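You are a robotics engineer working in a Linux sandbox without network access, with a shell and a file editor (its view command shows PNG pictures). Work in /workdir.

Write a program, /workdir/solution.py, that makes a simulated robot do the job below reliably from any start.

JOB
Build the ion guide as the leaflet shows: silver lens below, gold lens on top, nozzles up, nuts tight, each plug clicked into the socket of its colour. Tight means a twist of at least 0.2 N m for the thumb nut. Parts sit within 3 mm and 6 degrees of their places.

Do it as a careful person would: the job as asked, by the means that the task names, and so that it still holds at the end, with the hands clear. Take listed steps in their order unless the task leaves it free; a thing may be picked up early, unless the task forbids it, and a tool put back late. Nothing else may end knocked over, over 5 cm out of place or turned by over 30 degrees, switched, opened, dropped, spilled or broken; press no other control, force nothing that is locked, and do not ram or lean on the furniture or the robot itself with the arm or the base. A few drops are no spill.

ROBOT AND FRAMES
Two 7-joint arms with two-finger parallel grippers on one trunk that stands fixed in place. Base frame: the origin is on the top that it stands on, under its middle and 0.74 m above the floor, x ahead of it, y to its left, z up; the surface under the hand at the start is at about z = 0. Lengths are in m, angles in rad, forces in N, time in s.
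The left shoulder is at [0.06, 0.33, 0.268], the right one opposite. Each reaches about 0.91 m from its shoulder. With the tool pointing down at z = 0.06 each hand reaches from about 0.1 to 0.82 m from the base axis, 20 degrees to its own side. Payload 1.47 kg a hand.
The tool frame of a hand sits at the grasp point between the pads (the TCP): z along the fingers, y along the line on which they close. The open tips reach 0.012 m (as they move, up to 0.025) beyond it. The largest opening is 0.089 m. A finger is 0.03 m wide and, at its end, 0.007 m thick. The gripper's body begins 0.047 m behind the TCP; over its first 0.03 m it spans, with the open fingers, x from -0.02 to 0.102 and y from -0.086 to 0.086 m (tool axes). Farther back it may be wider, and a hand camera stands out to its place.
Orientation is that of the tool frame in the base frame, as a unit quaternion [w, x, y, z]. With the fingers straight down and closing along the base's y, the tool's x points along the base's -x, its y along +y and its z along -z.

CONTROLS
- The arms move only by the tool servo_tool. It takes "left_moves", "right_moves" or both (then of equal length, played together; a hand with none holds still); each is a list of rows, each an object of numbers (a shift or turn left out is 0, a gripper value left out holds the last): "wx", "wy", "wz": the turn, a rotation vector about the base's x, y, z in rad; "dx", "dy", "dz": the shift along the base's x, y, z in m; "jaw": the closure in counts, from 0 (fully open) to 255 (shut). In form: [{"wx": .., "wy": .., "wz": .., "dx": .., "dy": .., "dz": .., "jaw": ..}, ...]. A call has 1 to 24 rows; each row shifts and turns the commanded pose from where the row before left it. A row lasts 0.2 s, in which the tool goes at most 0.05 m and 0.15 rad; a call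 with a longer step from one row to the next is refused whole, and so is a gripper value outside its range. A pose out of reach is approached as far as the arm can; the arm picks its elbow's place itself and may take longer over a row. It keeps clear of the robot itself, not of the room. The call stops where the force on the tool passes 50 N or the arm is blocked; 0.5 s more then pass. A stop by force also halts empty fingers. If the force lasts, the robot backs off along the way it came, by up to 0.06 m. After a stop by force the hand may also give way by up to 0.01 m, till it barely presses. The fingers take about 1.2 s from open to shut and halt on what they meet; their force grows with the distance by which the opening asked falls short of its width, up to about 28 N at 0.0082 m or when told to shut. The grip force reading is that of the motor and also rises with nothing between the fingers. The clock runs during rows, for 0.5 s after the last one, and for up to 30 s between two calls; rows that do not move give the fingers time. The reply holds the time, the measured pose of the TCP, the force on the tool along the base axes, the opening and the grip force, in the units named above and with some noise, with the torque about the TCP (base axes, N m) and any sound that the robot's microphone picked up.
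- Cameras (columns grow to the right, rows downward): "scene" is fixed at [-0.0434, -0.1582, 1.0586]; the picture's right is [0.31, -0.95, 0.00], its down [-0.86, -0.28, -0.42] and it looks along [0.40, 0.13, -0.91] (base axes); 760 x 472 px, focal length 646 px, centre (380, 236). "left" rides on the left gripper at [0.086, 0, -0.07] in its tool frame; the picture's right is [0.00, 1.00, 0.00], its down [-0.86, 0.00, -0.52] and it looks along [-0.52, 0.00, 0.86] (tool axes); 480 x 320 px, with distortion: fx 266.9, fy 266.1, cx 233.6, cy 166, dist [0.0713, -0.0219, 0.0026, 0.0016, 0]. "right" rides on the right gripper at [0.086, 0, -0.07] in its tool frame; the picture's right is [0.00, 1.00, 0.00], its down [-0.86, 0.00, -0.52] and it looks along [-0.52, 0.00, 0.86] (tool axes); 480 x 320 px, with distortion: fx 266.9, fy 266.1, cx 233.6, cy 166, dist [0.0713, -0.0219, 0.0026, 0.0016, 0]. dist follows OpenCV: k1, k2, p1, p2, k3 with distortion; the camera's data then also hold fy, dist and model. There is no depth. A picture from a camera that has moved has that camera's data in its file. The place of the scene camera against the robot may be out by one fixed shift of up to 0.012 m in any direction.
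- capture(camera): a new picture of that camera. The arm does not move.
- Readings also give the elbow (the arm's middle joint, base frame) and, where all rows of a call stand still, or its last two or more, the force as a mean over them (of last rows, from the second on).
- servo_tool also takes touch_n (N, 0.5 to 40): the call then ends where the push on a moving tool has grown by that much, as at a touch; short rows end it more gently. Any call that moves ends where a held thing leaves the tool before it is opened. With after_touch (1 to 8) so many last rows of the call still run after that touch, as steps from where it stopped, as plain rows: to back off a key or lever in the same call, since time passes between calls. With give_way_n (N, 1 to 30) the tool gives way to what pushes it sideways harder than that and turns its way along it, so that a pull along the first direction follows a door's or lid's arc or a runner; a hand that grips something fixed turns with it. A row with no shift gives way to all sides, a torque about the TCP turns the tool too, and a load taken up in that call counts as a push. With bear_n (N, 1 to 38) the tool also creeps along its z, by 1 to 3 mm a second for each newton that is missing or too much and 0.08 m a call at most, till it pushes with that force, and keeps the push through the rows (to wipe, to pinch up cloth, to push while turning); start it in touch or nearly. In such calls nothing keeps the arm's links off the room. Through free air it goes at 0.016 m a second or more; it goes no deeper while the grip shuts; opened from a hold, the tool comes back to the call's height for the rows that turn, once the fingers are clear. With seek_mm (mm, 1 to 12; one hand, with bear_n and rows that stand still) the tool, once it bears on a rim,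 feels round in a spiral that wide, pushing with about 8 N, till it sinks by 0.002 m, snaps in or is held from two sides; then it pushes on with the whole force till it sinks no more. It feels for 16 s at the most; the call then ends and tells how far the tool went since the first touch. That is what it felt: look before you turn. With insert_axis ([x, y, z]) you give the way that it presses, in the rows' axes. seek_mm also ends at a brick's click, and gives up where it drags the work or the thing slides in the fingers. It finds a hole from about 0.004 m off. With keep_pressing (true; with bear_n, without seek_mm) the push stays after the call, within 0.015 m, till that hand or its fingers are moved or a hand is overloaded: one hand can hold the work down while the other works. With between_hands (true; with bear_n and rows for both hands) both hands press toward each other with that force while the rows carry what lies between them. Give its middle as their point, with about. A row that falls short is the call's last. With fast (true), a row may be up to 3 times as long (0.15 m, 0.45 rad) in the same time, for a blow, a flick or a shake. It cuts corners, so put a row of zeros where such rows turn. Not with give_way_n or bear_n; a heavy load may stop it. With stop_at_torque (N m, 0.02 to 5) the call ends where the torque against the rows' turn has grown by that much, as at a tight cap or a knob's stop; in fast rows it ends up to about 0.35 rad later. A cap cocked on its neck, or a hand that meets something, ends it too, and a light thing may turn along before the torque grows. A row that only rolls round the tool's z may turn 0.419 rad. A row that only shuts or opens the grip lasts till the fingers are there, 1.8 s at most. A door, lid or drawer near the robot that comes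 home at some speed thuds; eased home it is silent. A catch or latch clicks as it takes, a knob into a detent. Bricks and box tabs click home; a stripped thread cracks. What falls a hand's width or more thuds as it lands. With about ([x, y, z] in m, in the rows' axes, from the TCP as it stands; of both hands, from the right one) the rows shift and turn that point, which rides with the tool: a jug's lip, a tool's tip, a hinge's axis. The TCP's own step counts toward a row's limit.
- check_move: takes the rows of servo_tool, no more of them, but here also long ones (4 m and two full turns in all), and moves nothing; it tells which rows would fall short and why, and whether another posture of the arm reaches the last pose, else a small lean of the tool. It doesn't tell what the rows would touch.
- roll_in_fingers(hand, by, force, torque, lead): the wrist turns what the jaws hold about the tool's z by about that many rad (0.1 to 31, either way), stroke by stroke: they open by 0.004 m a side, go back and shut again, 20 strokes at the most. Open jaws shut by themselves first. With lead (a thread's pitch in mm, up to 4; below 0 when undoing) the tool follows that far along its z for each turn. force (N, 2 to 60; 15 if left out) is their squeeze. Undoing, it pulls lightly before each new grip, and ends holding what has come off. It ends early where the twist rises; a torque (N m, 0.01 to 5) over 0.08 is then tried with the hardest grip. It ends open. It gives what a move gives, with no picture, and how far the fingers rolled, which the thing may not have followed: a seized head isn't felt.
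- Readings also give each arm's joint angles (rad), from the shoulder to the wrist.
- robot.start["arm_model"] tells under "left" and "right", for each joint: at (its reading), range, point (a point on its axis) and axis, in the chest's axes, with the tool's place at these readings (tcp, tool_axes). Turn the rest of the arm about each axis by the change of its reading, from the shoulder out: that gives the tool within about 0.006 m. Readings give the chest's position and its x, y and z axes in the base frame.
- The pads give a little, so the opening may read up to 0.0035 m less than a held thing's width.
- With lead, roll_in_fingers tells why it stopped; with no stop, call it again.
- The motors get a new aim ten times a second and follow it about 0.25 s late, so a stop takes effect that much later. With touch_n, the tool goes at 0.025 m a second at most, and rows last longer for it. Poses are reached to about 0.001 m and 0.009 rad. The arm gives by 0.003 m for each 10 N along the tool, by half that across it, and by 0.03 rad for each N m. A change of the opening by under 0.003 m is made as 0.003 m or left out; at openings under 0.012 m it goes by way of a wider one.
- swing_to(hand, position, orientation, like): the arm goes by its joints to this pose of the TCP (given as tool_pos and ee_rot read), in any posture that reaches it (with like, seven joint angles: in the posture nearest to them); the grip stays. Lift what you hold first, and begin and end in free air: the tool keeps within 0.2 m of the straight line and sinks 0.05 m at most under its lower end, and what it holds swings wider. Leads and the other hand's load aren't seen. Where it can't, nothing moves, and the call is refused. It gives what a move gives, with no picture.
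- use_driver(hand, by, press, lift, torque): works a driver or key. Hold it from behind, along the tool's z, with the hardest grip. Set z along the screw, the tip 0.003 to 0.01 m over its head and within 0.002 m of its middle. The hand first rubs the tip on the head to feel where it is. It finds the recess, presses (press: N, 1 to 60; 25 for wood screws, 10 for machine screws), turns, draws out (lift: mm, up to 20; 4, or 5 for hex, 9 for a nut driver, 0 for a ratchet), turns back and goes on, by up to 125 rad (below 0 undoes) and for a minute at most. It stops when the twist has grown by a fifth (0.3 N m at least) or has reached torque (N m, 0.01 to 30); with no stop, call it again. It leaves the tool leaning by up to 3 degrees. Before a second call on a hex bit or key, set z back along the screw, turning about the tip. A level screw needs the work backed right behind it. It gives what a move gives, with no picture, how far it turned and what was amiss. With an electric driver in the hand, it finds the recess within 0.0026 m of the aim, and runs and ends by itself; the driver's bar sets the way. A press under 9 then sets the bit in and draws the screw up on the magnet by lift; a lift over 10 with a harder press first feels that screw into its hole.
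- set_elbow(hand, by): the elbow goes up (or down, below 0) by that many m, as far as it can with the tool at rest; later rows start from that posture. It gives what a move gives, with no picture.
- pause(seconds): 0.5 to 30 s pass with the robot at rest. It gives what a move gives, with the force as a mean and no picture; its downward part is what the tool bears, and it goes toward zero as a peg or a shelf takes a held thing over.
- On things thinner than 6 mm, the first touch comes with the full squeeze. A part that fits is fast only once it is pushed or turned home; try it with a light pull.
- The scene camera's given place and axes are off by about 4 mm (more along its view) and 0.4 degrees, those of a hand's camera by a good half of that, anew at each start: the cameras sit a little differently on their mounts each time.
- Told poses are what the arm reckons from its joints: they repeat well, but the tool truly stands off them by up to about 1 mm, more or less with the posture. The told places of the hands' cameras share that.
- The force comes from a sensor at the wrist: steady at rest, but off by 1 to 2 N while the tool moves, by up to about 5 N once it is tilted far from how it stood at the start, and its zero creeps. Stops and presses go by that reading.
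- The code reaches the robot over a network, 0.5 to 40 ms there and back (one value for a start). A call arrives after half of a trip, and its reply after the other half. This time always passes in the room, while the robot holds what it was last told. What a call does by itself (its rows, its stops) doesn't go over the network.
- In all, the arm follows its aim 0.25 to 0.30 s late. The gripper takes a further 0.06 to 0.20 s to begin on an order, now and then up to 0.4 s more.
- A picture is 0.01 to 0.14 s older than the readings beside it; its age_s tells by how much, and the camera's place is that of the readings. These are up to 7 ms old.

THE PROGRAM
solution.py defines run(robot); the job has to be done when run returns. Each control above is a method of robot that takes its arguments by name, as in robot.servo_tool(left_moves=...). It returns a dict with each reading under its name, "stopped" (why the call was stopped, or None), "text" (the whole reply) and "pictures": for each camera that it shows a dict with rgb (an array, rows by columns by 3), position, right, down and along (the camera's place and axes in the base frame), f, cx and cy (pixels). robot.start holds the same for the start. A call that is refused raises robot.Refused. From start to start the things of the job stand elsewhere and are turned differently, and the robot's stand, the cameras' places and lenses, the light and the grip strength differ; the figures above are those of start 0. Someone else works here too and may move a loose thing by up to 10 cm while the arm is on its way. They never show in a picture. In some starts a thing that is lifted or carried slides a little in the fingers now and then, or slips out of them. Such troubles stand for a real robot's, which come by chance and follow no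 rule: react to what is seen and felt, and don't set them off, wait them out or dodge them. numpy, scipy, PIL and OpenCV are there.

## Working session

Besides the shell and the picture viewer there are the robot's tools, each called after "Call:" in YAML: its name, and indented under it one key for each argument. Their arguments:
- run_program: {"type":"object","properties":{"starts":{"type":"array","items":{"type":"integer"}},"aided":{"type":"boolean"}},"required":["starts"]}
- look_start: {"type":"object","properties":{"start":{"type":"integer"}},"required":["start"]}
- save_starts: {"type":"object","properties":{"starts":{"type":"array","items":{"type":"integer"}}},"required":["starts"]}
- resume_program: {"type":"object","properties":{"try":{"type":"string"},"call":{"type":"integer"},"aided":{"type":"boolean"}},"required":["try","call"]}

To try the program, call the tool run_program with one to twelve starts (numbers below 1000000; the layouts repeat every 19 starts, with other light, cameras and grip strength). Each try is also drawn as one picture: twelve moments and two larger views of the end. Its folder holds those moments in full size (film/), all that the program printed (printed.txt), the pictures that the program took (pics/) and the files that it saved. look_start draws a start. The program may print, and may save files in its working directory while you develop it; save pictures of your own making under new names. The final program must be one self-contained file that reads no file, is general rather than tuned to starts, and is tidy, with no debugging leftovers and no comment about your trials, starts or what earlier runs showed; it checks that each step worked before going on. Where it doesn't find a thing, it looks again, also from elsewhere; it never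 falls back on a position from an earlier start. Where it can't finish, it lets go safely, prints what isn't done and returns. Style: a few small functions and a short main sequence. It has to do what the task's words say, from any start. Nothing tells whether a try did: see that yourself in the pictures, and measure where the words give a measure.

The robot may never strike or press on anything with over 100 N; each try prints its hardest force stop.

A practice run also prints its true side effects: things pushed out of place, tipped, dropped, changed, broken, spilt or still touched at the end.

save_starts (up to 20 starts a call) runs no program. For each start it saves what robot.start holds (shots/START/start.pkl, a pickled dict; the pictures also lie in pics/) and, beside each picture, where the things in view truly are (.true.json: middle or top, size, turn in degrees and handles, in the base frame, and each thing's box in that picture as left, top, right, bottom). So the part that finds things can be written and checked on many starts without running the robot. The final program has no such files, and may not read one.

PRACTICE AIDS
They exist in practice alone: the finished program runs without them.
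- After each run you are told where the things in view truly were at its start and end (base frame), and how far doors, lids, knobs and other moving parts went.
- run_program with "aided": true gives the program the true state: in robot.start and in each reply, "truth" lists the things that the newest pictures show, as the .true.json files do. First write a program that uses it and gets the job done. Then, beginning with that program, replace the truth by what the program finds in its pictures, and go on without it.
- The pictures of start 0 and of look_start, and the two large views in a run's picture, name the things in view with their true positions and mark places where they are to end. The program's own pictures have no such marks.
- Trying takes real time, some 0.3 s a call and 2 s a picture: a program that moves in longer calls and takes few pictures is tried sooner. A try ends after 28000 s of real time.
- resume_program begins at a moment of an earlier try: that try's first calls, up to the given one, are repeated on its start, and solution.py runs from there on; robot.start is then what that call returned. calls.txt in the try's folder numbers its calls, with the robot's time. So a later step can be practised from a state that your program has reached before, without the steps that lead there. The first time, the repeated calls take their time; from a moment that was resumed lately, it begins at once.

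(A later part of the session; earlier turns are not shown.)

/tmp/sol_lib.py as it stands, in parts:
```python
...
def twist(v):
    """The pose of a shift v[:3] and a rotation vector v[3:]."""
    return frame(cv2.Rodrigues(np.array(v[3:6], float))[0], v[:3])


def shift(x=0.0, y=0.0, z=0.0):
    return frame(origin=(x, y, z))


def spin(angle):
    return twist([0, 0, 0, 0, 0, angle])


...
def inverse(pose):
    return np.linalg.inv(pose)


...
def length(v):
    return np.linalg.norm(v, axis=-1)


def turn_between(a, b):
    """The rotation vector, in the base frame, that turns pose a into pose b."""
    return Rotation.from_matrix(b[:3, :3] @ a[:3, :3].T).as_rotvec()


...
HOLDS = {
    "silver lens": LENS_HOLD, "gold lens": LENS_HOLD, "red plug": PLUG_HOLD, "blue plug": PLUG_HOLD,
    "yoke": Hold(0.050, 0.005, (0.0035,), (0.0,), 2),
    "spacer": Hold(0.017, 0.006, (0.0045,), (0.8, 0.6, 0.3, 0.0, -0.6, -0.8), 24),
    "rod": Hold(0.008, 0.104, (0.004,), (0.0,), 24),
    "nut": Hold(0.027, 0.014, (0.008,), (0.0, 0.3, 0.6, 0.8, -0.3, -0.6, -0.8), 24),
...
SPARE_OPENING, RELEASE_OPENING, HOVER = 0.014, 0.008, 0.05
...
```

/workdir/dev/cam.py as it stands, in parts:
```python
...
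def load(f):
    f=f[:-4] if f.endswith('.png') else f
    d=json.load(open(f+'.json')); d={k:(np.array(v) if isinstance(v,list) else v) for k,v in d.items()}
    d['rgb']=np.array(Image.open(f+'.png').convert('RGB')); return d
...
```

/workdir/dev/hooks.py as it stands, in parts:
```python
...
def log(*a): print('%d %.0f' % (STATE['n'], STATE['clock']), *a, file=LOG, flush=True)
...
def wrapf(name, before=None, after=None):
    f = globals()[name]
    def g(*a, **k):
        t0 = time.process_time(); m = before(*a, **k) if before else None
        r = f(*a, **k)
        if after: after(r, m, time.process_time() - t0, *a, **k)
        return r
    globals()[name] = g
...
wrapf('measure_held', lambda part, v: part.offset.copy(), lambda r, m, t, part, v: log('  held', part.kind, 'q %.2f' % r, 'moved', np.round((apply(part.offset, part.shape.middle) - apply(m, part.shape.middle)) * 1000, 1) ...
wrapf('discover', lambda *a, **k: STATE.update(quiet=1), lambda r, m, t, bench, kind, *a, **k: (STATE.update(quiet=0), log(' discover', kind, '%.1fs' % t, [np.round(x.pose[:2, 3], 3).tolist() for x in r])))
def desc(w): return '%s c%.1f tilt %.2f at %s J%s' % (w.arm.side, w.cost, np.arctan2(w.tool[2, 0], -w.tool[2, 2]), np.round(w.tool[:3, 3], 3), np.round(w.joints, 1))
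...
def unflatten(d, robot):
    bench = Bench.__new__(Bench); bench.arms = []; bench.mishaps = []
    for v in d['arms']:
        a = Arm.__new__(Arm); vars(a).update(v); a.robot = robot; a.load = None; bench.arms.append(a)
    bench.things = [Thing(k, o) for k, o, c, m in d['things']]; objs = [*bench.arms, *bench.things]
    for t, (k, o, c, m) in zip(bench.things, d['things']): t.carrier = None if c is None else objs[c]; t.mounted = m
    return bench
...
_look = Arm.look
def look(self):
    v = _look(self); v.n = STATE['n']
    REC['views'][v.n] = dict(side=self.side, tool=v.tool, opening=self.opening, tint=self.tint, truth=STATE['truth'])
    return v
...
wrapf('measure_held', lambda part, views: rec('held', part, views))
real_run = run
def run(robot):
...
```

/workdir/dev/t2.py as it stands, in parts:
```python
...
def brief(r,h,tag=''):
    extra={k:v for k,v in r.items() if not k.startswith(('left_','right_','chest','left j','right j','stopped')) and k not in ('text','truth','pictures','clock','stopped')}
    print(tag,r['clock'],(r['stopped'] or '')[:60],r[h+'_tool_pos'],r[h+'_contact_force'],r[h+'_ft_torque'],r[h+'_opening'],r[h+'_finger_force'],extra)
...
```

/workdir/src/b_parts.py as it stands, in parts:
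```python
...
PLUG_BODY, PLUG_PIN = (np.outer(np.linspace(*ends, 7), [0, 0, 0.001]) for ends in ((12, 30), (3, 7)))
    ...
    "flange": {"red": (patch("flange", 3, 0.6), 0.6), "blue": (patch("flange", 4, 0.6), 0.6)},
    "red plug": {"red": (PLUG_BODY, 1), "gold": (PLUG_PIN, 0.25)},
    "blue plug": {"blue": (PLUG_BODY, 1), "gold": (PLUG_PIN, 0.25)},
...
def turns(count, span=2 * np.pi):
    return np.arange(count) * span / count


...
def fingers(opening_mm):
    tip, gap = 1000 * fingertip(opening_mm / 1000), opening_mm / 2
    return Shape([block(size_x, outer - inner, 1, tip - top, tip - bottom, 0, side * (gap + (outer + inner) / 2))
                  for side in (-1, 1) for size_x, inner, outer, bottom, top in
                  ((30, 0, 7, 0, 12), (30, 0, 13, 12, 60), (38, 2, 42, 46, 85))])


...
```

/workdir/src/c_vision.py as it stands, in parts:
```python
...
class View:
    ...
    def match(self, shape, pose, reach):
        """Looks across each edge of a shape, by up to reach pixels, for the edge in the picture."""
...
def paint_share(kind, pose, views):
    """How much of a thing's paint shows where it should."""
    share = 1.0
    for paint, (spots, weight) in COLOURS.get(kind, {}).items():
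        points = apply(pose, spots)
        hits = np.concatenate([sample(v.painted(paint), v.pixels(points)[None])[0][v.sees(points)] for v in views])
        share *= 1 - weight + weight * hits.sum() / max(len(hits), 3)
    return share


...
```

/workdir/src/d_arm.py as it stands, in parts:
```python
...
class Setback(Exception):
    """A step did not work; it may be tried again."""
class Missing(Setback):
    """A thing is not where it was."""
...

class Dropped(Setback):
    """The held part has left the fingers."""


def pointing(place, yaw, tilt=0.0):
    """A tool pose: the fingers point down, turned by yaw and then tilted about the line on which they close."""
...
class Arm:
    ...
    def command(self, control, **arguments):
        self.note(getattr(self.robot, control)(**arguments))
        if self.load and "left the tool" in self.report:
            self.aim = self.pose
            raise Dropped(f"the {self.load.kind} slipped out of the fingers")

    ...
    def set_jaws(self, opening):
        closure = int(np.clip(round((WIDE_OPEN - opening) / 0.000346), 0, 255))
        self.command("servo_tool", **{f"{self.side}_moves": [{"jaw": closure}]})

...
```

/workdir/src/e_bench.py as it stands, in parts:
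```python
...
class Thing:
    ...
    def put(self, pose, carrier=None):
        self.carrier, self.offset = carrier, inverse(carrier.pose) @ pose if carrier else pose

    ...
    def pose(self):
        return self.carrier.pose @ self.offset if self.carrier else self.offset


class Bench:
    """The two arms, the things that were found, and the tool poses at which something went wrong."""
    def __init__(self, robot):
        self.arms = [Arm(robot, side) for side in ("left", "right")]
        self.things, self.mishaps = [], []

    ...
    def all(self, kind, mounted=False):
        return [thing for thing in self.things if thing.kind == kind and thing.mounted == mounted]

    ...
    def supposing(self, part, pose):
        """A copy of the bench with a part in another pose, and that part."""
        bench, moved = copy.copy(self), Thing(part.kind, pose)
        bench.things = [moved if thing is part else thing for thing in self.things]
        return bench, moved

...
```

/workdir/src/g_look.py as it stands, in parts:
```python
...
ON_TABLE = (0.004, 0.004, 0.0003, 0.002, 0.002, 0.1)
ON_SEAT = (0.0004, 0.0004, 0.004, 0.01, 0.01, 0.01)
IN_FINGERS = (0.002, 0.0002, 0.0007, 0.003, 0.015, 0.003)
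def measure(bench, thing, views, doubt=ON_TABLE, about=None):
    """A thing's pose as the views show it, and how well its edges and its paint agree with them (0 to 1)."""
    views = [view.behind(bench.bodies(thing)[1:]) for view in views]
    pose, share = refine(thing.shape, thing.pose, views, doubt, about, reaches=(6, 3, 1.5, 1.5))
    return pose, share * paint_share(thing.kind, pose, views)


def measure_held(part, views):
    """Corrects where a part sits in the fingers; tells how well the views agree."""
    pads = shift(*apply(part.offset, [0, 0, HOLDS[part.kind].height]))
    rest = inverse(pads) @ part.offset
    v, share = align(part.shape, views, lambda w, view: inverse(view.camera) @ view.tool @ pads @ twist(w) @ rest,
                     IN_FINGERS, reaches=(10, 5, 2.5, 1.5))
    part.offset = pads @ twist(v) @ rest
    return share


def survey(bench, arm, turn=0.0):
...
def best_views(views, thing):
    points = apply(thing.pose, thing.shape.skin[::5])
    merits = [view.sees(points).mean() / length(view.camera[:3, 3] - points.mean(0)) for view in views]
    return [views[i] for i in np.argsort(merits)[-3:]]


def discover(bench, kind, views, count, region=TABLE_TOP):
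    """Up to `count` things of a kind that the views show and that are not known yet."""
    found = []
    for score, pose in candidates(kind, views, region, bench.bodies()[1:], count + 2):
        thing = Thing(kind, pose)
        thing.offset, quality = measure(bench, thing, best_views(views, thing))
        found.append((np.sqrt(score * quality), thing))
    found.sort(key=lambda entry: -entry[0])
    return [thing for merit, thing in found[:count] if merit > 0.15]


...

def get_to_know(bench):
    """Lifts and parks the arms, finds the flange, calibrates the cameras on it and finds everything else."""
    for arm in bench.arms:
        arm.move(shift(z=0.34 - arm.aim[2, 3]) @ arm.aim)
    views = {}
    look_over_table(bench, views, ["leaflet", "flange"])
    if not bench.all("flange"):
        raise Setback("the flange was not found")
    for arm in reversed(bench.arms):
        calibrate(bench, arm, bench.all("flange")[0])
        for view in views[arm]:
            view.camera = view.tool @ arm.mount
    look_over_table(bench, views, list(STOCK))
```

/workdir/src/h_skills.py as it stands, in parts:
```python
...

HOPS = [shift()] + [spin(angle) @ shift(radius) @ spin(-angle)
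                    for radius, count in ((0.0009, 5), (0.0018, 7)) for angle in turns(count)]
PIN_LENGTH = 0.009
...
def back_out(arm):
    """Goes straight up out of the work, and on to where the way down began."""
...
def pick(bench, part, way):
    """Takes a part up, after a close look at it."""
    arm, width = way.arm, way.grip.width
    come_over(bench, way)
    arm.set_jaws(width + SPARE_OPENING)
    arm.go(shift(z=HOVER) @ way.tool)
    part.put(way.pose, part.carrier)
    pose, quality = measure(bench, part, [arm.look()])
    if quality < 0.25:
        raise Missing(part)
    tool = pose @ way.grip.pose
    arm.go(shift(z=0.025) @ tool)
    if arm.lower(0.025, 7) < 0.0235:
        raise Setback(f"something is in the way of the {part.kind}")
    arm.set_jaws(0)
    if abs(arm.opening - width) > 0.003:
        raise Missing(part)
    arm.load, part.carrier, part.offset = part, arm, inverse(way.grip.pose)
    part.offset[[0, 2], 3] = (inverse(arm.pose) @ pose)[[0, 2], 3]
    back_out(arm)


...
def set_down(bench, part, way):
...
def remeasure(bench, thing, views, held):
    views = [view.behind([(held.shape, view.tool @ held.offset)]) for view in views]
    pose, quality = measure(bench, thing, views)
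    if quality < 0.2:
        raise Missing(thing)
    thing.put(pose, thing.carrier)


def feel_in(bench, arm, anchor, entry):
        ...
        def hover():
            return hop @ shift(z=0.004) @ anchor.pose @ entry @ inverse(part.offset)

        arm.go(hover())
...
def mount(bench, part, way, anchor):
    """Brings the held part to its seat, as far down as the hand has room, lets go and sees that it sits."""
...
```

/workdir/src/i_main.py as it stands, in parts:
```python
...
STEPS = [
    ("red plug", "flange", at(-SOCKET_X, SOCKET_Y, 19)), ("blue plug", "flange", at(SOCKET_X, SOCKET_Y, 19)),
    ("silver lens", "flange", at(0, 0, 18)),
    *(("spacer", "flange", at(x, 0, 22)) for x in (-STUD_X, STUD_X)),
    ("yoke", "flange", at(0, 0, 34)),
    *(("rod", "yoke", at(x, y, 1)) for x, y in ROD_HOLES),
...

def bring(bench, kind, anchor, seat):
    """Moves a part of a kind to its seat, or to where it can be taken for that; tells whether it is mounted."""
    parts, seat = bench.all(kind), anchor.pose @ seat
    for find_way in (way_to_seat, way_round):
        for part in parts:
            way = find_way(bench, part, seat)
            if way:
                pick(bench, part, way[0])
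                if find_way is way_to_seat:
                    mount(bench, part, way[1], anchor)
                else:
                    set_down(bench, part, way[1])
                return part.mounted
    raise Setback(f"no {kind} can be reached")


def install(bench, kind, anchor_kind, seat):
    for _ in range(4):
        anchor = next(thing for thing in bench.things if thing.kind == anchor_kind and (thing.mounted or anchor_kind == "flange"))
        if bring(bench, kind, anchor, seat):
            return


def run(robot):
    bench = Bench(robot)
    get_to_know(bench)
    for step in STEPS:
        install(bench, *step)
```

View /workdir/dev/m1.png

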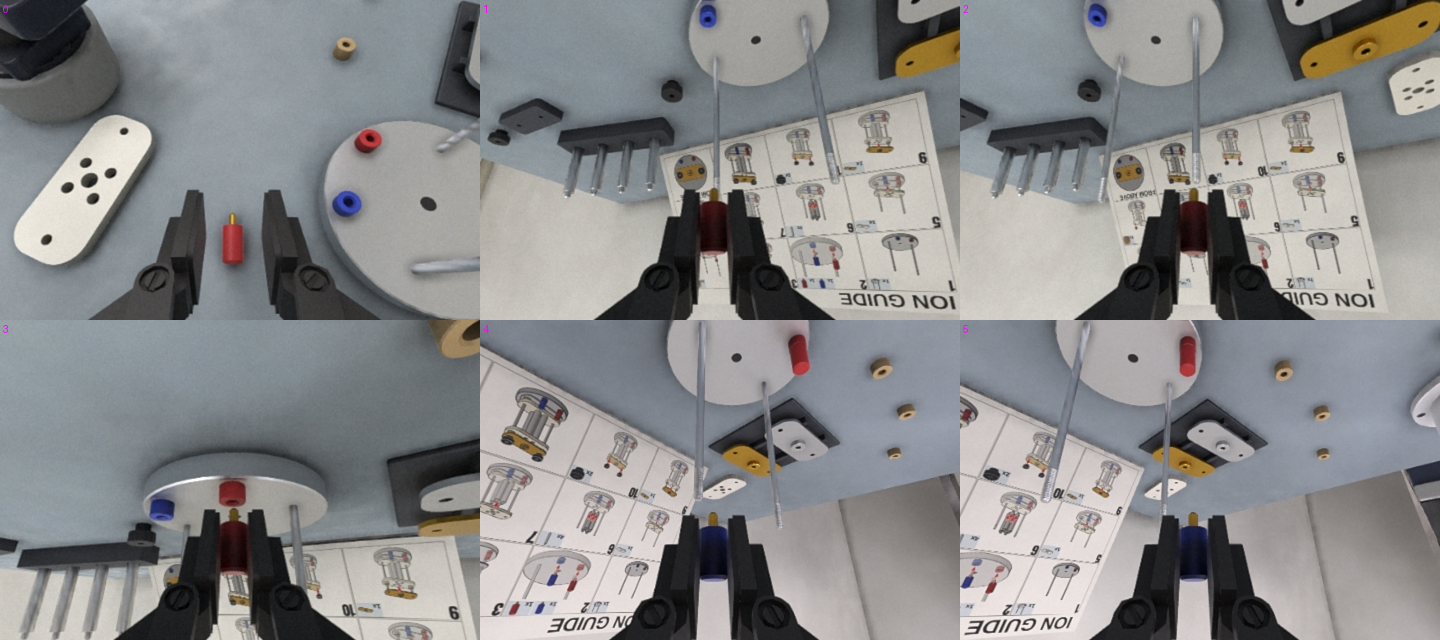

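```bash
cd /workdir; python - <<'E'
def sub(p,a,b,n=1):
    s=open(p).read(); assert a in s,(p,a); open(p,'w').write(s.replace(a,b) if n==0 else s.replace(a,b,n))
sub('src/c_vision.py','''        share *= 1 - weight + weight * hits.sum() / max(len(hits), 3)''','''        share *= 1 - weight + weight * (hits.sum() + 1) / (len(hits) + 1)''')
sub('src/b_parts.py','(PLUG_PIN, 0.25)','(PLUG_PIN, 0.4)',0)
sub('src/g_look.py','''def measure_held(''','''def either_way_round(bench, thing, views):
    """Like measure; a thing that lies on its side is also tried the other way round."""
    fits = [measure(bench, thing, views)]
    if abs(thing.pose[2, 2]) < 0.7 and thing.kind in HOLDS:
        body = shift(z=thing.shape.solids[thing.shape.solids[:, 3].argmax(), 2])
        turned = thing.pose @ body @ twist([0, 0, 0, np.pi, 0, 0]) @ inverse(body)
        other_bench, other = bench.supposing(thing, turned)
        fits.append(measure(other_bench, other, views))
    return max(fits, key=lambda fit: fit[1])


def measure_held(''')
sub('src/g_look.py','thing.offset, quality = measure(bench, thing, best_views(views, thing))','thing.offset, quality = either_way_round(bench, thing, best_views(views, thing))')
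sub('src/g_look.py','''def get_to_know(''','''def find_again(bench, thing):
    """Looks for a thing that has moved; what it carries has moved with it."""
    if thing.carrier in bench.things and thing.carrier.kind == "rack":
        thing = thing.carrier
    others, views = copy.copy(bench), []
    others.things = [other for other in bench.things if thing not in (other, other.carrier)]
    for turn, arm in itertools.product((0.0, 0.7), sorted(bench.arms, key=lambda a: -a.sign * thing.pose[1, 3])):
        views += survey(bench, arm, turn)
        for found in discover(others, thing.kind, views, 1):
            return thing.put(found.pose)
    raise Setback(f"the {thing.kind} was not found again")


def get_to_know(''')
sub('src/g_look.py','ON_SEAT =','FROM_ASIDE = (0.004, 0.004, 0.0015, 0.005, 0.005, 0.05)\nON_SEAT =')
sub('src/h_skills.py','''    pose, quality = measure(bench, part, [arm.look()])
    if quality < 0.25:
        raise Missing(part)
''','''    pose, quality = either_way_round(bench, part, [arm.look()])
    if quality < 0.3:
        raise Missing(part)
    part.put(pose, part.carrier)
    if length(turn_between(pose, way.pose)) > 0.3:
        raise Setback(f"the {part.kind} lies otherwise than it seemed")
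''')
sub('src/h_skills.py','pose, quality = measure(bench, thing, views)','pose, quality = measure(bench, thing, views, FROM_ASIDE)')
sub('src/h_skills.py','''HOPS = [shift()] + [spin(angle) @ shift(radius) @ spin(-angle)
                    for radius, count in ((0.0009, 5), (0.0018, 7)) for angle in turns(count)]''','''# Where to try an entry (mm): first along the camera's line of sight, which it judges least well, then across it.
HOPS = [(0, 0), (1, 0), (-1, 0), (0, 0.8), (0, -0.8), (2, 0), (-2, 0), (1.2, 1.2), (-1.2, -1.2), (1.2, -1.2), (-1.2, 1.2)]''')
sub('src/h_skills.py','''            return hop @ shift(z=0.004) @ anchor.pose @ entry @ inverse(part.offset)
''','''            tool = anchor.pose @ entry @ inverse(part.offset)
            across = tool[:3, 1]
            return shift(*0.001 * (hop[0] * np.cross(across, [0, 0, 1]) + hop[1] * across + [0, 0, 4])) @ tool
''')
s=open('src/i_main.py').read()
s=s[:s.index('def bring(')]+'''def bring(bench, kind, anchor, seat):
    """Moves a part of a kind to its seat, or to where it can be taken for that; tells whether it is mounted."""
    for find_way, part in itertools.product((way_to_seat, way_round), bench.all(kind)):
        way = find_way(bench, part, anchor.pose @ seat)
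        if way:
            pick(bench, part, way[0])
            try:
                if find_way is way_to_seat:
                    mount(bench, part, way[1], anchor)
                else:
                    set_down(bench, part, way[1])
            except Setback:
                bench.mishaps.append(bench.attempt)
                if way[0].arm.load:
                    back_out(way[0].arm)
                    set_down(bench, part, way[0])
                raise
            return part.mounted
    raise Setback(f"no {kind} can be reached")


def install(bench, kind, anchor_kind, seat):
    for _ in range(6):
        anchor = bench.all(anchor_kind, mounted=anchor_kind != "flange")[0]
        try:
            if bring(bench, kind, anchor, seat):
                return
        except Setback as setback:
            recover(bench, setback)
    raise Setback(f"the {kind} could not be mounted")


def recover(bench, setback):
    bench.mishaps.append(bench.attempt)
    for arm in bench.arms:
        if arm.way_out:
            arm.set_jaws(arm.opening + RELEASE_OPENING)
            back_out(arm)
    if isinstance(setback, Missing):
        find_again(bench, setback.thing)


def run(robot):
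    bench = Bench(robot)
    get_to_know(bench)
    for step in STEPS:
        install(bench, *step)
'''
open('src/i_main.py','w').write(s)
sub('src/d_arm.py','''class Dropped(Setback):
    """The held part has left the fingers."""


''','')
sub('src/d_arm.py','''            self.aim = self.pose
            raise Dropped(f"the {self.load.kind} slipped out of the fingers")''','''            part, self.load, self.aim = self.load, None, self.pose
            part.put(shift(*self.pose[:2, 3], -1))
            raise Missing(part)''')
sub('src/e_bench.py','self.things, self.mishaps = [], []','self.things, self.mishaps, self.attempt = [], [], (None, None)')
sub('dev/hooks.py',"real_run = run","wrapf('recover', lambda b, e: log('RECOVER', repr(e)))\nreal_run = run")
sub('dev/hooks.py',"v = _look(self); v.n = STATE['n']","v = _look(self); v.n = STATE['caps']")
sub('dev/hooks.py',"REC['views'][v.n] = dict(","REC['views'][v.n] = dict(call=STATE['n'], ")
sub('dev/hooks.py',"bench.mishaps = []","bench.mishaps = []; bench.attempt = (None, None)")
E
python dev/build.py dev/hooks.py; cat > dev/brief.py <<'E'
import sys,re
# brief.py runs/X [from_call to_call] : compact log
for d in [a for a in sys.argv[1:] if not a.isdigit()]:
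    R=[int(a) for a in sys.argv[1:] if a.isdigit()]; print('==',d)
    for l in open(d+'/log.txt'):
        m=re.match(r'(\d+) ',l)
        if R and (not m or not R[0]<=int(m[1])<=R[1]): continue
        if not R and (' . ' in l and 'touch' not in l and 'heard' not in l and 'STOP' not in l or 'discover' in l or 'STEP' in l or not m and not l.startswith(('Setback','Missing','  File'))and 'Error' not in l): continue
        l=re.sub(r'\s+',' ',l).replace('[ ','[').replace(' ]',']').replace("{'touch_n': ",'t').replace('-0. ','0 ').replace('0. ','0 ').replace('-0.]','0]').replace(', ',' ')
        print(l[:210])
E
```

```text
1274 lines
```

Call:
run_program:
  starts: [3,1,7]
  aided: true

```text
start 3: the program ran to its end; ended at 676 s after 552 calls; force stops 0; side effects: none; picture: runs/016_start3/film.png
truly, at the start (base frame, m): guide flange middle [0.306, 0.029, 0.089], turned -87.0 degrees; entrance lens middle [0.328, 0.204, 0.021], turned -87.0 degrees; exit lens middle [0.408, 0.208, 0.021], turned -87.0 degrees; rod yoke middle [0.529, 0.273, 0.005], turned 12.0 degrees; rod yoke middle [0.094, -0.066, 0.005], turned -84.0 degrees; lens spacer middle [0.079, 0.221, 0.006], turned -81.0 degrees; lens spacer middle [0.237, 0.354, 0.006], turned 67.0 degrees; lens spacer middle [0.21, 0.151, 0.006], turned 170.0 degrees; lens spacer middle [0.204, 0.249, 0.006], turned -14.0 degrees; pole rod middle [0.407, -0.174, 0.057], turned -104.0 degrees; pole rod middle [0.396, -0.219, 0.057], turned -104.0 degrees; pole rod middle [0.384, -0.264, 0.057], turned -104.0 degrees; pole rod middle [0.373, -0.308, 0.057], turned -104.0 degrees; thumb nut middle [0.335, -0.092, 0.01], turned -124.0 degrees; thumb nut middle [0.304, -0.408, 0.01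], turned -66.0 degrees; red shorting plug middle [0.204, -0.051, 0.007], turned 119.0 degrees
truly, at the end (base frame, m): guide flange middle [0.306, 0.029, 0.089], turned -87.0 degrees; entrance lens middle [0.306, 0.029, 0.024], turned 92.0 degrees; exit lens middle [0.408, 0.208, 0.021], turned -87.0 degrees; rod yoke middle [0.529, 0.273, 0.005], turned 12.0 degrees; rod yoke middle [0.305, 0.03, 0.039], turned 93.0 degrees; lens spacer middle [0.309, -0.015, 0.028], turned 128.0 degrees; lens spacer middle [0.204, 0.249, 0.006], turned -14.0 degrees; pole rod middle [0.407, -0.174, 0.057], turned -104.0 degrees; pole rod middle [0.378, -0.232, 0.061], turned -93.0 degrees; pole rod middle [0.316, 0.041, 0.089], turned -114.0 degrees; pole rod middle [0.294, 0.04, 0.089], turned -42.0 degrees; thumb nut middle [0.335, -0.092, 0.01], turned -124.0 degrees; thumb nut middle [0.304, -0.408, 0.01], turned -66.0 degrees; red shorting plug middle [0.257, 0.053, 0.036], turned 152.0 degrees; blue shorting plug middle [0.259, 0.001, 0.036], turned -117.0 degrees; plug stand middle [0.295, -0.315, 0.007], turned -90.0 degrees
FAILED KeyError('rod')

start 1: the program ran to its end; ended at 206 s after 158 calls; force stops 0; side effects: none; picture: runs/016_start1/film.png
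truly, at the start (base frame, m): guide flange middle [0.283, -0.01, 0.089], turned -96.0 degrees; entrance lens middle [0.33, 0.185, 0.021], turned -90.0 degrees; exit lens middle [0.41, 0.185, 0.021], turned -90.0 degrees; rod yoke middle [0.2, 0.292, 0.005], turned 176.0 degrees; rod yoke middle [0.127, -0.215, 0.005], turned -9.0 degrees; lens spacer middle [0.252, 0.213, 0.006], turned 104.0 degrees; lens spacer middle [0.123, -0.027, 0.006], turned -173.0 degrees; lens spacer middle [0.184, 0.447, 0.006], turned 77.0 degrees; lens spacer middle [0.385, 0.006, 0.006], turned 53.0 degrees; pole rod middle [0.433, -0.142, 0.057], turned -102.0 degrees; pole rod middle [0.423, -0.187, 0.057], turned -102.0 degrees; pole rod middle [0.413, -0.232, 0.057], turned -102.0 degrees; pole rod middle [0.403, -0.277, 0.057], turned -102.0 degrees; thumb nut middle [0.445, -0.393, 0.01], turned 66.0 degrees; thumb nut middle [0.25, -0.172, 0.01], turned -115.0 degrees; blue shorting plug middle [0.229, -0.258, 0.007], turned -33.0 degrees
truly, at the end (base frame, m): guide flange middle [0.283, -0.01, 0.089], turned -96.0 degrees; entrance lens middle [0.33, 0.185, 0.021], turned -90.0 degrees; exit lens middle [0.41, 0.185, 0.021], turned -90.0 degrees; rod yoke middle [0.2, 0.292, 0.005], turned 176.0 degrees; rod yoke middle [0.127, -0.215, 0.005], turned -9.0 degrees; lens spacer middle [0.252, 0.213, 0.006], turned 104.0 degrees; lens spacer middle [0.123, -0.027, 0.006], turned -173.0 degrees; lens spacer middle [0.184, 0.447, 0.006], turned 77.0 degrees; lens spacer middle [0.385, 0.006, 0.006], turned 53.0 degrees; pole rod middle [0.433, -0.142, 0.057], turned -102.0 degrees; pole rod middle [0.423, -0.187, 0.057], turned -102.0 degrees; pole rod middle [0.413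, -0.232, 0.057], turned -102.0 degrees; thumb nut middle [0.445, -0.393, 0.01], turned 66.0 degrees; thumb nut middle [0.25, -0.172, 0.01], turned -115.0 degrees; red shorting plug middle [0.188, -0.424, 0.007], turned -98.0 degrees; blue shorting plug middle [0.229, -0.258, 0.007], turned -33.0 degrees
FAILED Setback('the red plug could not be mounted')

start 7: the program ran to its end; ended at 561 s after 446 calls; force stops 0; side effects: none; picture: runs/016_start7/film.png
truly, at the start (base frame, m): guide flange middle [0.274, 0.094, 0.089], turned 94.0 degrees; entrance lens middle [0.331, 0.292, 0.021], turned -87.0 degrees; exit lens middle [0.411, 0.296, 0.021], turned -87.0 degrees; rod yoke middle [0.276, 0.515, 0.005], turned -59.0 degrees; rod yoke middle [0.271, -0.039, 0.005], turned 158.0 degrees; lens spacer middle [0.375, 0.404, 0.006], turned 92.0 degrees; lens spacer middle [0.169, 0.228, 0.006], turned 119.0 degrees; pole rod middle [0.396, -0.059, 0.057], turned -97.0 degrees; pole rod middle [0.39, -0.105, 0.057], turned -97.0 degrees; pole rod middle [0.385, -0.151, 0.057], turned -97.0 degrees; pole rod middle [0.379, -0.196, 0.057], turned -97.0 degrees; thumb nut middle [0.4, -0.28, 0.01], turned 40.0 degrees; thumb nut middle [0.288, -0.363, 0.01], turned -151.0 degrees; red shorting plug middle [0.09, 0.098, 0.007], turned -109.0 degrees; blue shorting plug middle [0.201, -0.16, 0.007], turned -68.0 degrees; ion guide leaflet middle [0.582, 0.017, 0.133], turned -89.0 degrees
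truly, at the end (base frame, m): guide flange middle [0.274, 0.094, 0.089], turned 94.0 degrees; entrance lens middle [0.274, 0.093, 0.024], turned 94.0 degrees; exit lens middle [0.41, 0.296, 0.021], turned -87.0 degrees; rod yoke middle [0.274, 0.094, 0.039], turned 94.0 degrees; rod yoke middle [0.271, -0.039, 0.005], turned 158.0 degrees; lens spacer middle [0.169, 0.228, 0.006], turned 119.0 degrees; lens spacer middle [0.277, 0.049, 0.028], turned 10.0 degrees; pole rod middle [0.396, -0.059, 0.057], turned -97.0 degrees; pole rod middle [0.391, -0.105, 0.057], turned -97.0 degrees; pole rod middle [0.385, -0.151, 0.057], turned -97.0 degrees; pole rod middle [0.393, -0.183, 0.061], turned -96.0 degrees; thumb nut middle [0.4, -0.28, 0.01], turned 40.0 degrees; thumb nut middle [0.288, -0.363, 0.01], turned -151.0 degrees; red shorting plug middle [0.324, 0.071, 0.036], turned -15.0 degrees; blue shorting plug middle [0.32, 0.123, 0.036], turned -41.0 degrees; plug stand middle [0.295, -0.215, 0.007], turned -90.0 degrees
FAILED KeyError('rod')
```

```bash
cd /workdir; python dev/brief.py runs/016_start7 | cut -c1-170 | tail -n +4
```

```text
105 114 PICK red plug right c1.0 tilt -0.00 at [0.091 0.103 0.026] J[1.5 -0.2 0 2. 0 1.3 0.2] 
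107 128 REFUSED swing_to it found no way there; nothing moved 
109 129 REFUSED swing_to it found no way there; nothing moved 
109 129 RECOVER Setback('the right arm found no way') 
109 129 PICK red plug left c1.2 tilt -0.00 at [0.091 0.103 0.026] J[1. -0.9 0.3 2.5 0.2 1.5 2.4] 
114 138 measure red plug q 0.51 moved [-0.6 0.9 0] [0 0 -0.051] err [0.2 0.5 0] tilt 90 yaw -109.0 
114 138 measure red plug q 0.33 moved [0.4 -2.2 0] [0 0 -0.041] err [2.2 6.5 0] tilt 90 yaw -109.0 
116 141 . servo l [0 0 -25.] t7} -> [91.8 103.7 26.2] F [-0.5 -0.2 -0.4] Tz 0.01 w 0.028 
118 144 SET_DOWN red plug left c1.3 tilt -0.00 at [0.139 -0.001 0.026] J[1.4 -0.5 -0.1 2.3 0 1.3 -0.7] 
121 153 . servo l [0 0 -17.] t6} -> [139.7 -0.9 26.] F [0.0 -0.5 0.8] Tz 0.0 w 0.014 STOP touch {'stopped in row 1 (left hand)': "the force on the tool changed by as much
123 156 PICK red plug left c2.4 tilt 0.80 at [0.135 -0.009 0.03] J[2.5 0.2 -0.9 1.8 -0.3 1.9 2.5] 
124 156 REFUSED swing_to it found no way there; nothing moved 
126 160 REFUSED swing_to it found no way there; nothing moved 
126 160 RECOVER Setback('the left arm found no way') 
126 160 PICK red plug right c3.3 tilt 0.80 at [0.135 -0.009 0.03] J[2. -1.2 -0.3 2.9 -1. 0.9 1.1] 
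131 168 measure red plug q 0.74 moved [-1.6 1. 0] [0 0 -0.005] err [-0.4 -0.1 -0.1] tilt 90 yaw 150.0 
131 168 measure red plug q 0.36 moved [-1.6 1. 0.] [0 0 0.006] err [-5. -7.9 -0.1] tilt 90 yaw 150.0 
133 170 . servo r [0 0 -25.] t7} -> [133.7 -7.7 29.7] F [-0.3 -0.8 0.2] Tz 0.02 w 0.0275 
135 174 MOUNT red plug right c1.5 tilt -0.77 at [0.344 0.061 0.051] J[0.6 0.2 0 1.7 0.7 1.7 1.] 
142 182 held red plug q 0.45 moved [-0.4 0 0.5] [0 -0.003 0.] err [-0.6 0.6 1.3] tilt 0 yaw -16.0 
142 182 measure flange q 0.80 moved [1.3 0.1 -0.1] [0.001 -0.003 0.005] err [1.1 -0.2 0.1] tilt 0 yaw 94.0 
146 185 held red plug q 0.55 moved [-0.1 0 0.1] [0 -0.002 0.] err [-1.4 0.7 0.8] tilt 0 yaw -15.0 
146 185 measure flange q 0.65 moved [-1.6 0.2 0.5] [0 -0.001 -0.006] err [-0.6 0 0.6] tilt 0 yaw 94.0 
148 188 . servo r [0 0 -10.] t6} -> [344. 61. 53.6] F [-0.2 -0.3 -0.9] Tz -0.04 w 0.0135 
149 190 . servo r [0 0 -13.5] t28} -> [344.3 61.5 50.9] F [-6.7 -7.5 22.1] Tz 0.1 w 0.0135 {'heard': 'snap'} 
152 192 measure red plug q 0.18 moved [0 0.2 -1.] [-0.001 0 0] err [-0.8 0.4 -0.7] tilt 0 yaw -15.0 
153 194 PICK blue plug right c1.5 tilt 0.97 at [0.194 -0.142 0.028] J[2.1 -0.3 -0.6 2.2 -0.5 2.1 2.8] 
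158 201 measure blue plug q 0.74 moved [-1.8 0.5 0] [0 0 -0.022] err [-0.6 1. -0.1] tilt 90 yaw -68.0 
158 201 measure blue plug q 0.33 moved [-1.1 1. 0.] [0 0 -0.016] err [-4.1 9.6 0] tilt 90 yaw -68.0 
160 203 . servo r [0 0 -25.] t7} -> [193.7 -141.1 28.6] F [-0.1 0.4 0.2] Tz 0.02 w 0.0275 
162 207 MOUNT blue plug right c1.2 tilt -0.60 at [0.336 0.109 0.055] J[0.7 0.1 0 1.8 0.6 1.3 1.3] 
169 215 held blue plug q 0.69 moved [-0.5 0.1 0.3] [0 0.005 0.] 
169 215 measure flange q 0.90 moved [1.1 -0.3 -0.3] [0 0.004 0.006] err [0.8 -0.3 0.4] tilt 0 yaw 94.0 
173 218 held blue plug q 0.72 moved [-0.1 -0.1 0.1] [0 0.002 0.] 
173 218 measure flange q 0.67 moved [-0.9 -0.1 0.2] [0 -0.002 -0.009] err [-0.3 -0.4 0.6] tilt 0 yaw 94.0 
175 222 . servo r [0 0 -10.] t6} -> [336.6 108.1 58.4] F [-0.8 1.9 -0.5] Tz -0.1 w 0.014 
176 224 . servo r [0 0 -12.7] t28} -> [337. 109. 55.1] F [-5.8 -6.4 21.0] Tz 0.14 w 0.014 {'heard': 'snap'} 
179 226 measure blue plug q 0.33 moved [0.3 0.5 -0.4] [0.002 0.002 0.] err [0.5 0 -0.1] tilt 0 yaw -41.0 
180 228 PICK silver lens left c1.4 tilt -0.00 at [0.331 0.292 0.039] J[0.3 -0.7 -0.1 2.5 -0.1 1.4 -1.3] 
186 238 measure silver lens q 0.90 moved [-0.6 0.2 0.4] [0.001 0 0.] err [-1.1 -0.1 0.8] tilt 0 yaw -87.0 
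188 240 . servo l [0 0 -25.] t7} -> [329.4 291.5 39.7] F [-0.5 -0.3 -0.6] Tz 0.0 w 0.0645 
189 242 RECOVER Missing('the silver lens is not where it was') 
215 270 PICK silver lens left c1.5 tilt 0.00 at [0.333 0.292 0.039] J[-0.1 -0.7 0.2 2.5 0.1 1.4 1.6] 
220 278 measure silver lens q 0.81 moved [0.1 -0.1 0.2] [0 0 -0.002] err [0.1 -0.5 0.9] tilt 0 yaw -88.0 
222 280 . servo l [0 0 -25.] t7} -> [333.5 290.4 39.6] F [-0.1 -0.2 -0.1] Tz 0.01 w 0.0645 
223 282 RECOVER Missing('the silver lens is not where it was') 
249 309 PICK silver lens left c4.6 tilt -0.00 at [0.336 0.291 0.039] J[0.3 -0.7 -0.1 2.5 -0.1 1.4 -1.3] 
254 316 measure silver lens q 0.89 moved [-0.4 0.4 0.4] [0 0 -0.002] err [-0.6 0.5 1.] tilt 0 yaw -89.0 
256 319 . servo l [0 0 -25.] t7} -> [335.4 291.7 39.3] F [0.0 0.0 -0.3] Tz 0.01 w 0.0645 
258 322 . servo l [0 0 242.4] -> [336.3 291.7 180.8] F [-0.2 0.2 0.5] Tz 0.01 w 0.0155 STOP the held thing left the tool {'stopped in row 4 (left hand)': 'the held thing 
258 322 RECOVER Missing('the silver lens is not where it was') 
282 347 PICK silver lens left c4.6 tilt -0.00 at [0.336 0.292 0.039] J[-0.1 -0.7 0.2 2.5 0.1 1.4 1.6] 
287 355 measure silver lens q 0.82 moved [-0.2 -0.1 0.3] [0 0 -0.004] err [0.4 -0.1 0.6] tilt 0 yaw -89.0 
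289 358 . servo l [0 0 -25.] t7} -> [335.3 291.5 39.1] F [0.0 -0.3 -0.2] Tz 0.0 w 0.064 
291 361 MOUNT silver lens left c2.2 tilt -0.00 at [0.274 0.094 0.106] J[0.9 -0.5 -0.1 2.4 0 1.3 -0.6] 
298 369 held silver lens q 0.79 moved [-0.3 0.1 -0.4] [0 -0.001 0.002] err [0.4 0.7 1.2] tilt 0 yaw 93.0 
298 369 measure flange q 0.83 moved [0.1 -0.6 0.3] [-0.006 0.001 0.004] err [-0.1 -0.5 0.8] tilt 0 yaw 94.0 
302 372 held silver lens q 0.76 moved [0 0 0] [0 0.001 0.] err [-0.1 0.4 1.1] tilt 0 yaw 94.0 
304 374 . servo l [0 0 -10.] t6} -> [274.1 93.7 194.2] F [-0.1 -0.1 -1.9] Tz 0.01 w 0.05 
305 378 . servo l [0 0 -91.1] t10} -> [274.1 93.8 103.8] F [0.1 -0.2 -1.8] Tz 0.01 w 0.05 
308 381 measure silver lens q 0.58 moved [0 0.1 0.2] [0.001 -0.001 0.002] err [0 0.4 1.] tilt 0 yaw 94.0 
309 382 PICK spacer right c1.7 tilt 0.80 at [0.214 0.323 0.03] J[1. 0.8 0 1. 0.8 1.5 -1.7] 
315 398 measure spacer q 1.00 moved [0.6 0.3 0] [0 0 0.] err [0.5 0.2 0.] tilt 0 yaw 15.0 
317 400 . servo r [0 0 -25.] t7} -> [215.3 323.8 29.7] F [-0.4 -0.1 -0.9] Tz -0.04 w 0.0307 
319 403 MOUNT spacer right c1.9 tilt 0.80 at [0.284 0.042 0.093] J[1.1 -0.1 -0.4 2.1 0.8 1.4 -2.] 
326 409 held spacer q 0.95 moved [-0.5 0.1 0.2] [0 0 0.] err [1. 0 -0.5] tilt 0 yaw 4.0 
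326 409 measure flange q 0.84 moved [1. 0.8 0.1] [0.005 -0.001 0.004] err [0.8 -0.2 0.9] tilt 0 yaw 94.0 
330 412 held spacer q 0.97 moved [-0.1 0 0.1] [0 0 0.] err [0.6 -0.2 -1.1] tilt 0 yaw 4.0 
332 415 . servo r [0 0 -10.] t6} -> [284.6 42.4 201.9] F [-0.3 -0.8 -0.9] Tz -0.09 w 0.0168 
333 420 . servo r [0 0 -111.4] t10} -> [284.5 41.9 90.8] F [-0.5 -0.2 -1.0] Tz -0.08 w 0.0168 
336 422 measure spacer q 0.64 moved [-0.2 0.2 0.1] [-0.001 -0.001 0] err [0.8 0.3 1.] tilt 0 yaw 10.0 
337 423 PICK spacer left c0.8 tilt 0.80 at [0.379 0.396 0.03] J[-0.3 -0.2 0.5 2.1 -0.5 1.7 2.3] 
343 439 measure spacer q 1.00 moved [0.3 -0.7 0] [0 0 0.] err [0.1 -0.4 0.1] tilt 0 yaw 92.0 
345 441 . servo l [0 0 -25.] t7} -> [379.6 395.9 30.6] F [0.9 -1.2 -0.8] Tz 0.06 w 0.0305 
347 445 MOUNT spacer left c1.9 tilt 0.80 at [0.28 0.144 0.093] J[0.8 -0.3 -0.5 2.3 0.5 1.7 -2.3] 
348 445 REFUSED swing_to it found no way there; nothing moved 
356 456 held spacer q 0.77 moved [-1.5 0.1 -0.1] [0 0.001 0.] err [0 1. -2.8] tilt 4 yaw -169.0 
356 456 measure flange q 0.81 moved [-0.9 -0.4 -0.9] [0 0.006 -0.007] err [0.4 -0.6 0.] tilt 0 yaw 94.0 
360 459 held spacer q 0.70 moved [-0.2 0 0.] [0 0 0.] err [1.1 0.3 -2.3] tilt 4 yaw -169.0 
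362 462 . servo l [0 0 -10.] t6} -> [278.2 142.6 204.7] F [0.5 0.4 -0.3] Tz -0.06 w 0.0155 STOP touch {'stopped in row 6 (left hand)': "the force on the tool changed by a
366 464 held spacer q 0.79 moved [0.2 0.1 -0.1] [0 0 0.] err [0.9 0.5 -2.2] tilt 4 yaw -169.0 
368 467 . servo l [0 0 -10.] t6} -> [278.7 142.5 205.] F [0.0 -0.5 0.7] Tz -0.06 w 0.0155 STOP touch {'stopped in row 6 (left hand)': "the force on the tool changed by as
372 470 held spacer q 0.76 moved [0.1 -0.1 0] [0 0 0] err [0.4 0 -2.1] tilt 4 yaw -169.0 
374 473 . servo l [0 0 -10.] t6} -> [278.1 142. 205.] F [0.5 0.1 0.2] Tz -0.07 w 0.0155 STOP touch {'stopped in row 6 (left hand)': "the force on the tool changed by as m
378 475 held spacer q 0.89 moved [-0.1 0 0] [0 0 0] err [0.9 1. -2.5] tilt 4 yaw -169.0 
380 478 . servo l [0 0 -10.] t6} -> [278.6 143. 202.] F [0.5 -0.6 -0.1] Tz -0.06 w 0.0155 
381 483 . servo l [0 0 -111.7] t10} -> [278.3 143.3 90.5] F [0.5 -0.5 -0.3] Tz -0.05 w 0.0155 
384 485 measure spacer q 0.00 moved [0 0 0.] [0 0 0.] err [0.4 -0.5 0.1] tilt 0 yaw -165.0 
385 486 PICK yoke left c1.4 tilt -0.00 at [0.275 0.515 0.024] J[-0.9 -0.7 0.1 2.5 0.1 1.4 1.3] 
390 495 measure yoke q 0.96 moved [0.4 -0.4 0.6] [-0.001 0 -0.001] err [-0.2 -0.6 0.8] tilt 0 yaw -59.0 
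392 498 . servo l [0 0 -25.] t7} -> [275.5 513.9 24.2] F [0.0 -0.1 -0.5] Tz 0.01 w 0.0635 
394 501 MOUNT yoke left c1.8 tilt -0.00 at [0.274 0.094 0.106] J[0.9 -0.5 -0.1 2.4 0 1.3 -0.6] 
401 508 held yoke q 0.95 moved [0.2 0.1 -0.3] [0 0 0.002] err [0.3 0.6 0.7] tilt 0 yaw 94.0 
401 508 measure flange q 0.86 moved [0.1 0.3 0.5] [-0.003 -0.006 0.004] err [0 0.1 0.6] tilt 0 yaw 94.0 
405 511 held yoke q 0.97 moved [0 0 0] [0 0 0.] err [-0.4 0.3 0.6] tilt 0 yaw 94.0 
407 514 . servo l [0 0 -10.] t6} -> [273.7 94.9 195.7] F [-0.2 0.1 -2.1] Tz 0.01 w 0.05 
408 518 . servo l [0 0 -91.6] t10} -> [273.7 94.6 104.3] F [0.4 0.1 -1.7] Tz 0.01 w 0.05 
411 520 measure yoke q 0.91 moved [-0.2 -0.1 0.6] [0 0.001 0.003] err [-0.1 -0.1 1.1] tilt 0 yaw 94.0 
412 522 PICK rod right c0.7 tilt -0.00 at [0.38 -0.196 0.128] J[0.4 -0.4 0 2. 0 1.6 0] 
418 530 measure rod q 0.75 moved [-0.4 -0.6 0] [-0.001 0 0.] err [0.2 -0.7 -0.1] tilt 0 yaw -97.0 
420 533 . servo r [0 0 -25.] t7} -> [379.2 -196.4 127.8] F [-0.4 -0.1 0.2] Tz -0.01 w 0.022 
422 535 . servo r [0 0 256.4] -> [378.3 -197. 297.2] F [-0.4 -0.8 -0.7] Tz -0.01 w 0.0 STOP the held thing left the tool {'stopped in row 5 (right hand)': 'the held thing
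422 535 RECOVER Missing('the rod is not where it was') 
446 560 Traceback (most recent call last): 
 File "solution.py" line 1167 in install 
 File "solution.py" line 1147 in bring 
 File "solution.py" line 1225 in g 
 File "solution.py" line 1039 in pick 
 File "solution.py" line 1014 in back_out 
 File "solution.py" line 605 in move 
 File "solution.py" line 596 in command 
 File "solution.py" line 1271 in run 
 File "solution.py" line 1188 in run 
 File "solution.py" line 1225 in g 
 File "solution.py" line 1170 in install 
 File "solution.py" line 1225 in g 
 File "solution.py" line 1181 in recover 
 File "solution.py" line 975 in find_again 
 File "solution.py" line 1225 in g 
 File "solution.py" line 464 in candidates 
KeyError: 'rod' 
446 560 END 
```

```bash
cd /workdir; python dev/brief.py runs/016_start1 | cut -c1-170 | head -16;  python dev/brief.py runs/016_start3 | cut -c1-170 | grep -A100 "PICK rod" | grep -v "^ File" | tail -32
```

```text
== runs/016_start1
78 82 CAL right [1.1 1. -0.5] [-0.002 0 -0.001] err [-0.8 -0.2 0.1] tilt 0 yaw -96.0 
105 111 CAL left [1. -0.6 0.2] [0.003 0 0.] err [-0.7 0 -0.1] tilt 0 yaw -96.0 
105 111 PICK red plug left c1.8 tilt 0.97 at [0.19 -0.406 0.028] J[0.7 0.7 0.8 1.5 -0.1 0.2 -0.5] 
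110 132 measure red plug q 0.65 moved [1.5 0.5 0] [0 0 0.025] err [-0.2 0.1 -0.1] tilt 90 yaw -98.0 
110 132 measure red plug q 0.36 moved [0.1 0.5 0] [0 0 0.033] err [0.8 8.8 -0.1] tilt 90 yaw -98.0 
111 132 RECOVER Setback('the left hand did not get through') 
113 135 PICK red plug right c2.1 tilt 0.97 at [0.19 -0.405 0.028] J[-0.7 -1.4 0.8 2.8 -0.1 1.4 1.4] 
119 146 measure red plug q 0.68 moved [-0.8 0.1 0] [0 0 -0.002] err [-1. 0.2 -0.1] tilt 90 yaw -98.0 
119 146 measure red plug q 0.35 moved [-0.8 -0.1 0] [0 0 -0.002] err [0.2 8.9 -0.1] tilt 90 yaw -98.0 
120 147 RECOVER Setback('the right hand did not get through') 
122 150 PICK red plug left c4.8 tilt 0.97 at [0.19 -0.405 0.028] J[0.7 0.7 0.8 1.5 -0.1 0.2 -0.5] 
128 160 measure red plug q 0.72 moved [0.4 0 0] [0 0 0.002] err [-0.6 0.2 -0.1] tilt 90 yaw -98.0 
128 160 measure red plug q 0.38 moved [0 -0.2 -0.1] [0 0 0.012] err [0.5 8.9 -0.2] tilt 90 yaw -98.0 
129 161 RECOVER Setback('the left hand did not get through') 
131 163 PICK red plug right c5.1 tilt 0.97 at [0.19 -0.405 0.028] J[-0.7 -1.4 0.8 2.8 -0.1 1.4 1.4] 
465 582 PICK rod right c0.7 tilt 0.00 at [0.374 -0.308 0.128] J[0.1 -0.5 0 2.1 0 1.6 0.1] 
470 588 measure rod q 0.65 moved [-0.7 -0.7 0] [-0.001 0 0] err [0.5 -0.1 0] tilt 0 yaw -104.0 
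472 590 . servo r [0 0 -25.] t7} -> [373.2 -308.3 127.8] F [0.6 0.7 -0.3] Tz -0.01 w 0.0216 
474 593 MOUNT rod right c0.9 tilt 0.00 at [0.295 0.04 0.16] J[1. -0.1 0 1.7 0 1.5 -0.1] 
481 601 held rod q 0.76 moved [0.9 0.1 0.3] [0 0.013 0] err [0.2 0.2 1.3] tilt 1 yaw -42.0 
481 601 measure flange q 0.87 moved [0.4 0.5 0.4] [0.001 -0.004 0.001] err [-0.3 1.2 0.4] tilt 0 yaw -87.0 
485 604 held rod q 0.61 moved [-0.7 0.1 0.1] [0 0.009 0.] err [-0.2 0.1 1.5] tilt 0 yaw -42.0 
485 604 measure yoke q 0.93 moved [-1. 0.1 0.4] [0 0.001 -0.001] err [-0.1 0.5 0.7] tilt 0 yaw 93.0 
487 607 . servo r [0 0 -10.] t6} -> [293.1 40.9 163.1] F [0.5 0.8 -1.9] Tz -0.01 w 0.0076 
488 608 . servo r [0 0 -6.1] t10} -> [293.8 42.3 161.6] F [0.8 0.7 3.9] Tz -0.02 w 0.0076 
491 610 measure rod q 0.58 moved [-0.2 0.1 -0.5] [-0.001 -0.006 0] err [-0.9 0.5 0.3] tilt 1 yaw -42.0 
492 612 PICK rod right c0.7 tilt 0.00 at [0.385 -0.263 0.128] J[0.2 -0.5 0 2. 0 1.6 -0.1] 
497 619 measure rod q 0.65 moved [-0.6 -0.3 0] [0 0 0] err [0.7 0.8 0] tilt 0 yaw -104.0 
499 621 . servo r [0 0 -25.] t7} -> [384.3 -263.1 127.8] F [0.6 0.7 -0.2] Tz 0.0 w 0.0224 
501 624 MOUNT rod right c1.9 tilt 0.00 at [0.315 0.041 0.161] J[0.9 -0.1 0.1 1.7 0 1.5 0.9] 
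508 630 held rod q 0.71 moved [0.8 0.2 0.1] [-0.001 0.032 0.] err [-0.6 1.2 0] tilt 2 yaw -117.0 
508 630 measure flange q 0.86 moved [0.3 0.2 -0.3] [-0.003 -0.001 -0.003] err [-0.1 1.6 0.1] tilt 0 yaw -87.0 
512 633 held rod q 0.61 moved [-0.4 0.2 -0.4] [-0.002 0.016 0.] err [-1.7 0.4 1.1] tilt 1 yaw -114.0 
512 633 measure yoke q 0.83 moved [-0.5 0.1 -0.1] [0 -0.001 0.004] err [-0.3 0.9 0.4] tilt 1 yaw 93.0 
514 636 . servo r [0 0 -10.] t6} -> [316.9 42.1 163.] F [0.7 0.9 -1.6] Tz 0.01 w 0.0081 
515 637 . servo r [0 0 -4.3] t10} -> [317.8 42.3 160.8] F [0.3 -0.1 2.5] Tz -0.01 w 0.0081 
518 640 measure rod q 0.64 moved [0.2 -0.4 -0.2] [0.002 -0.002 0.] err [-1.5 0.5 0.2] tilt 0 yaw -114.0 
519 641 PICK rod right c0.8 tilt 0.00 at [0.397 -0.218 0.128] J[0.3 -0.4 0 2. 0 1.6 0.] 
524 647 measure rod q 0.61 moved [-1. 0 0] [0 0 0] err [-0.5 0.7 0.] tilt 0 yaw -104.0 
526 649 . servo r [0 0 -25.] t7} -> [395.3 -218.1 127.7] F [0.6 0.8 0.0] Tz -0.01 w 0.0219 
528 652 . servo r [0 0 256.2] -> [395.1 -217.9 276.7] F [0.5 0.5 -0.4] Tz 0.0 w 0.0 STOP the held thing left the tool {'stopped in row 4 (right hand)': 'the held thing le
528 652 RECOVER Missing('the rod is not where it was') 
552 676 Traceback (most recent call last): 
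KeyError: 'rod' 
552 676 END 
```

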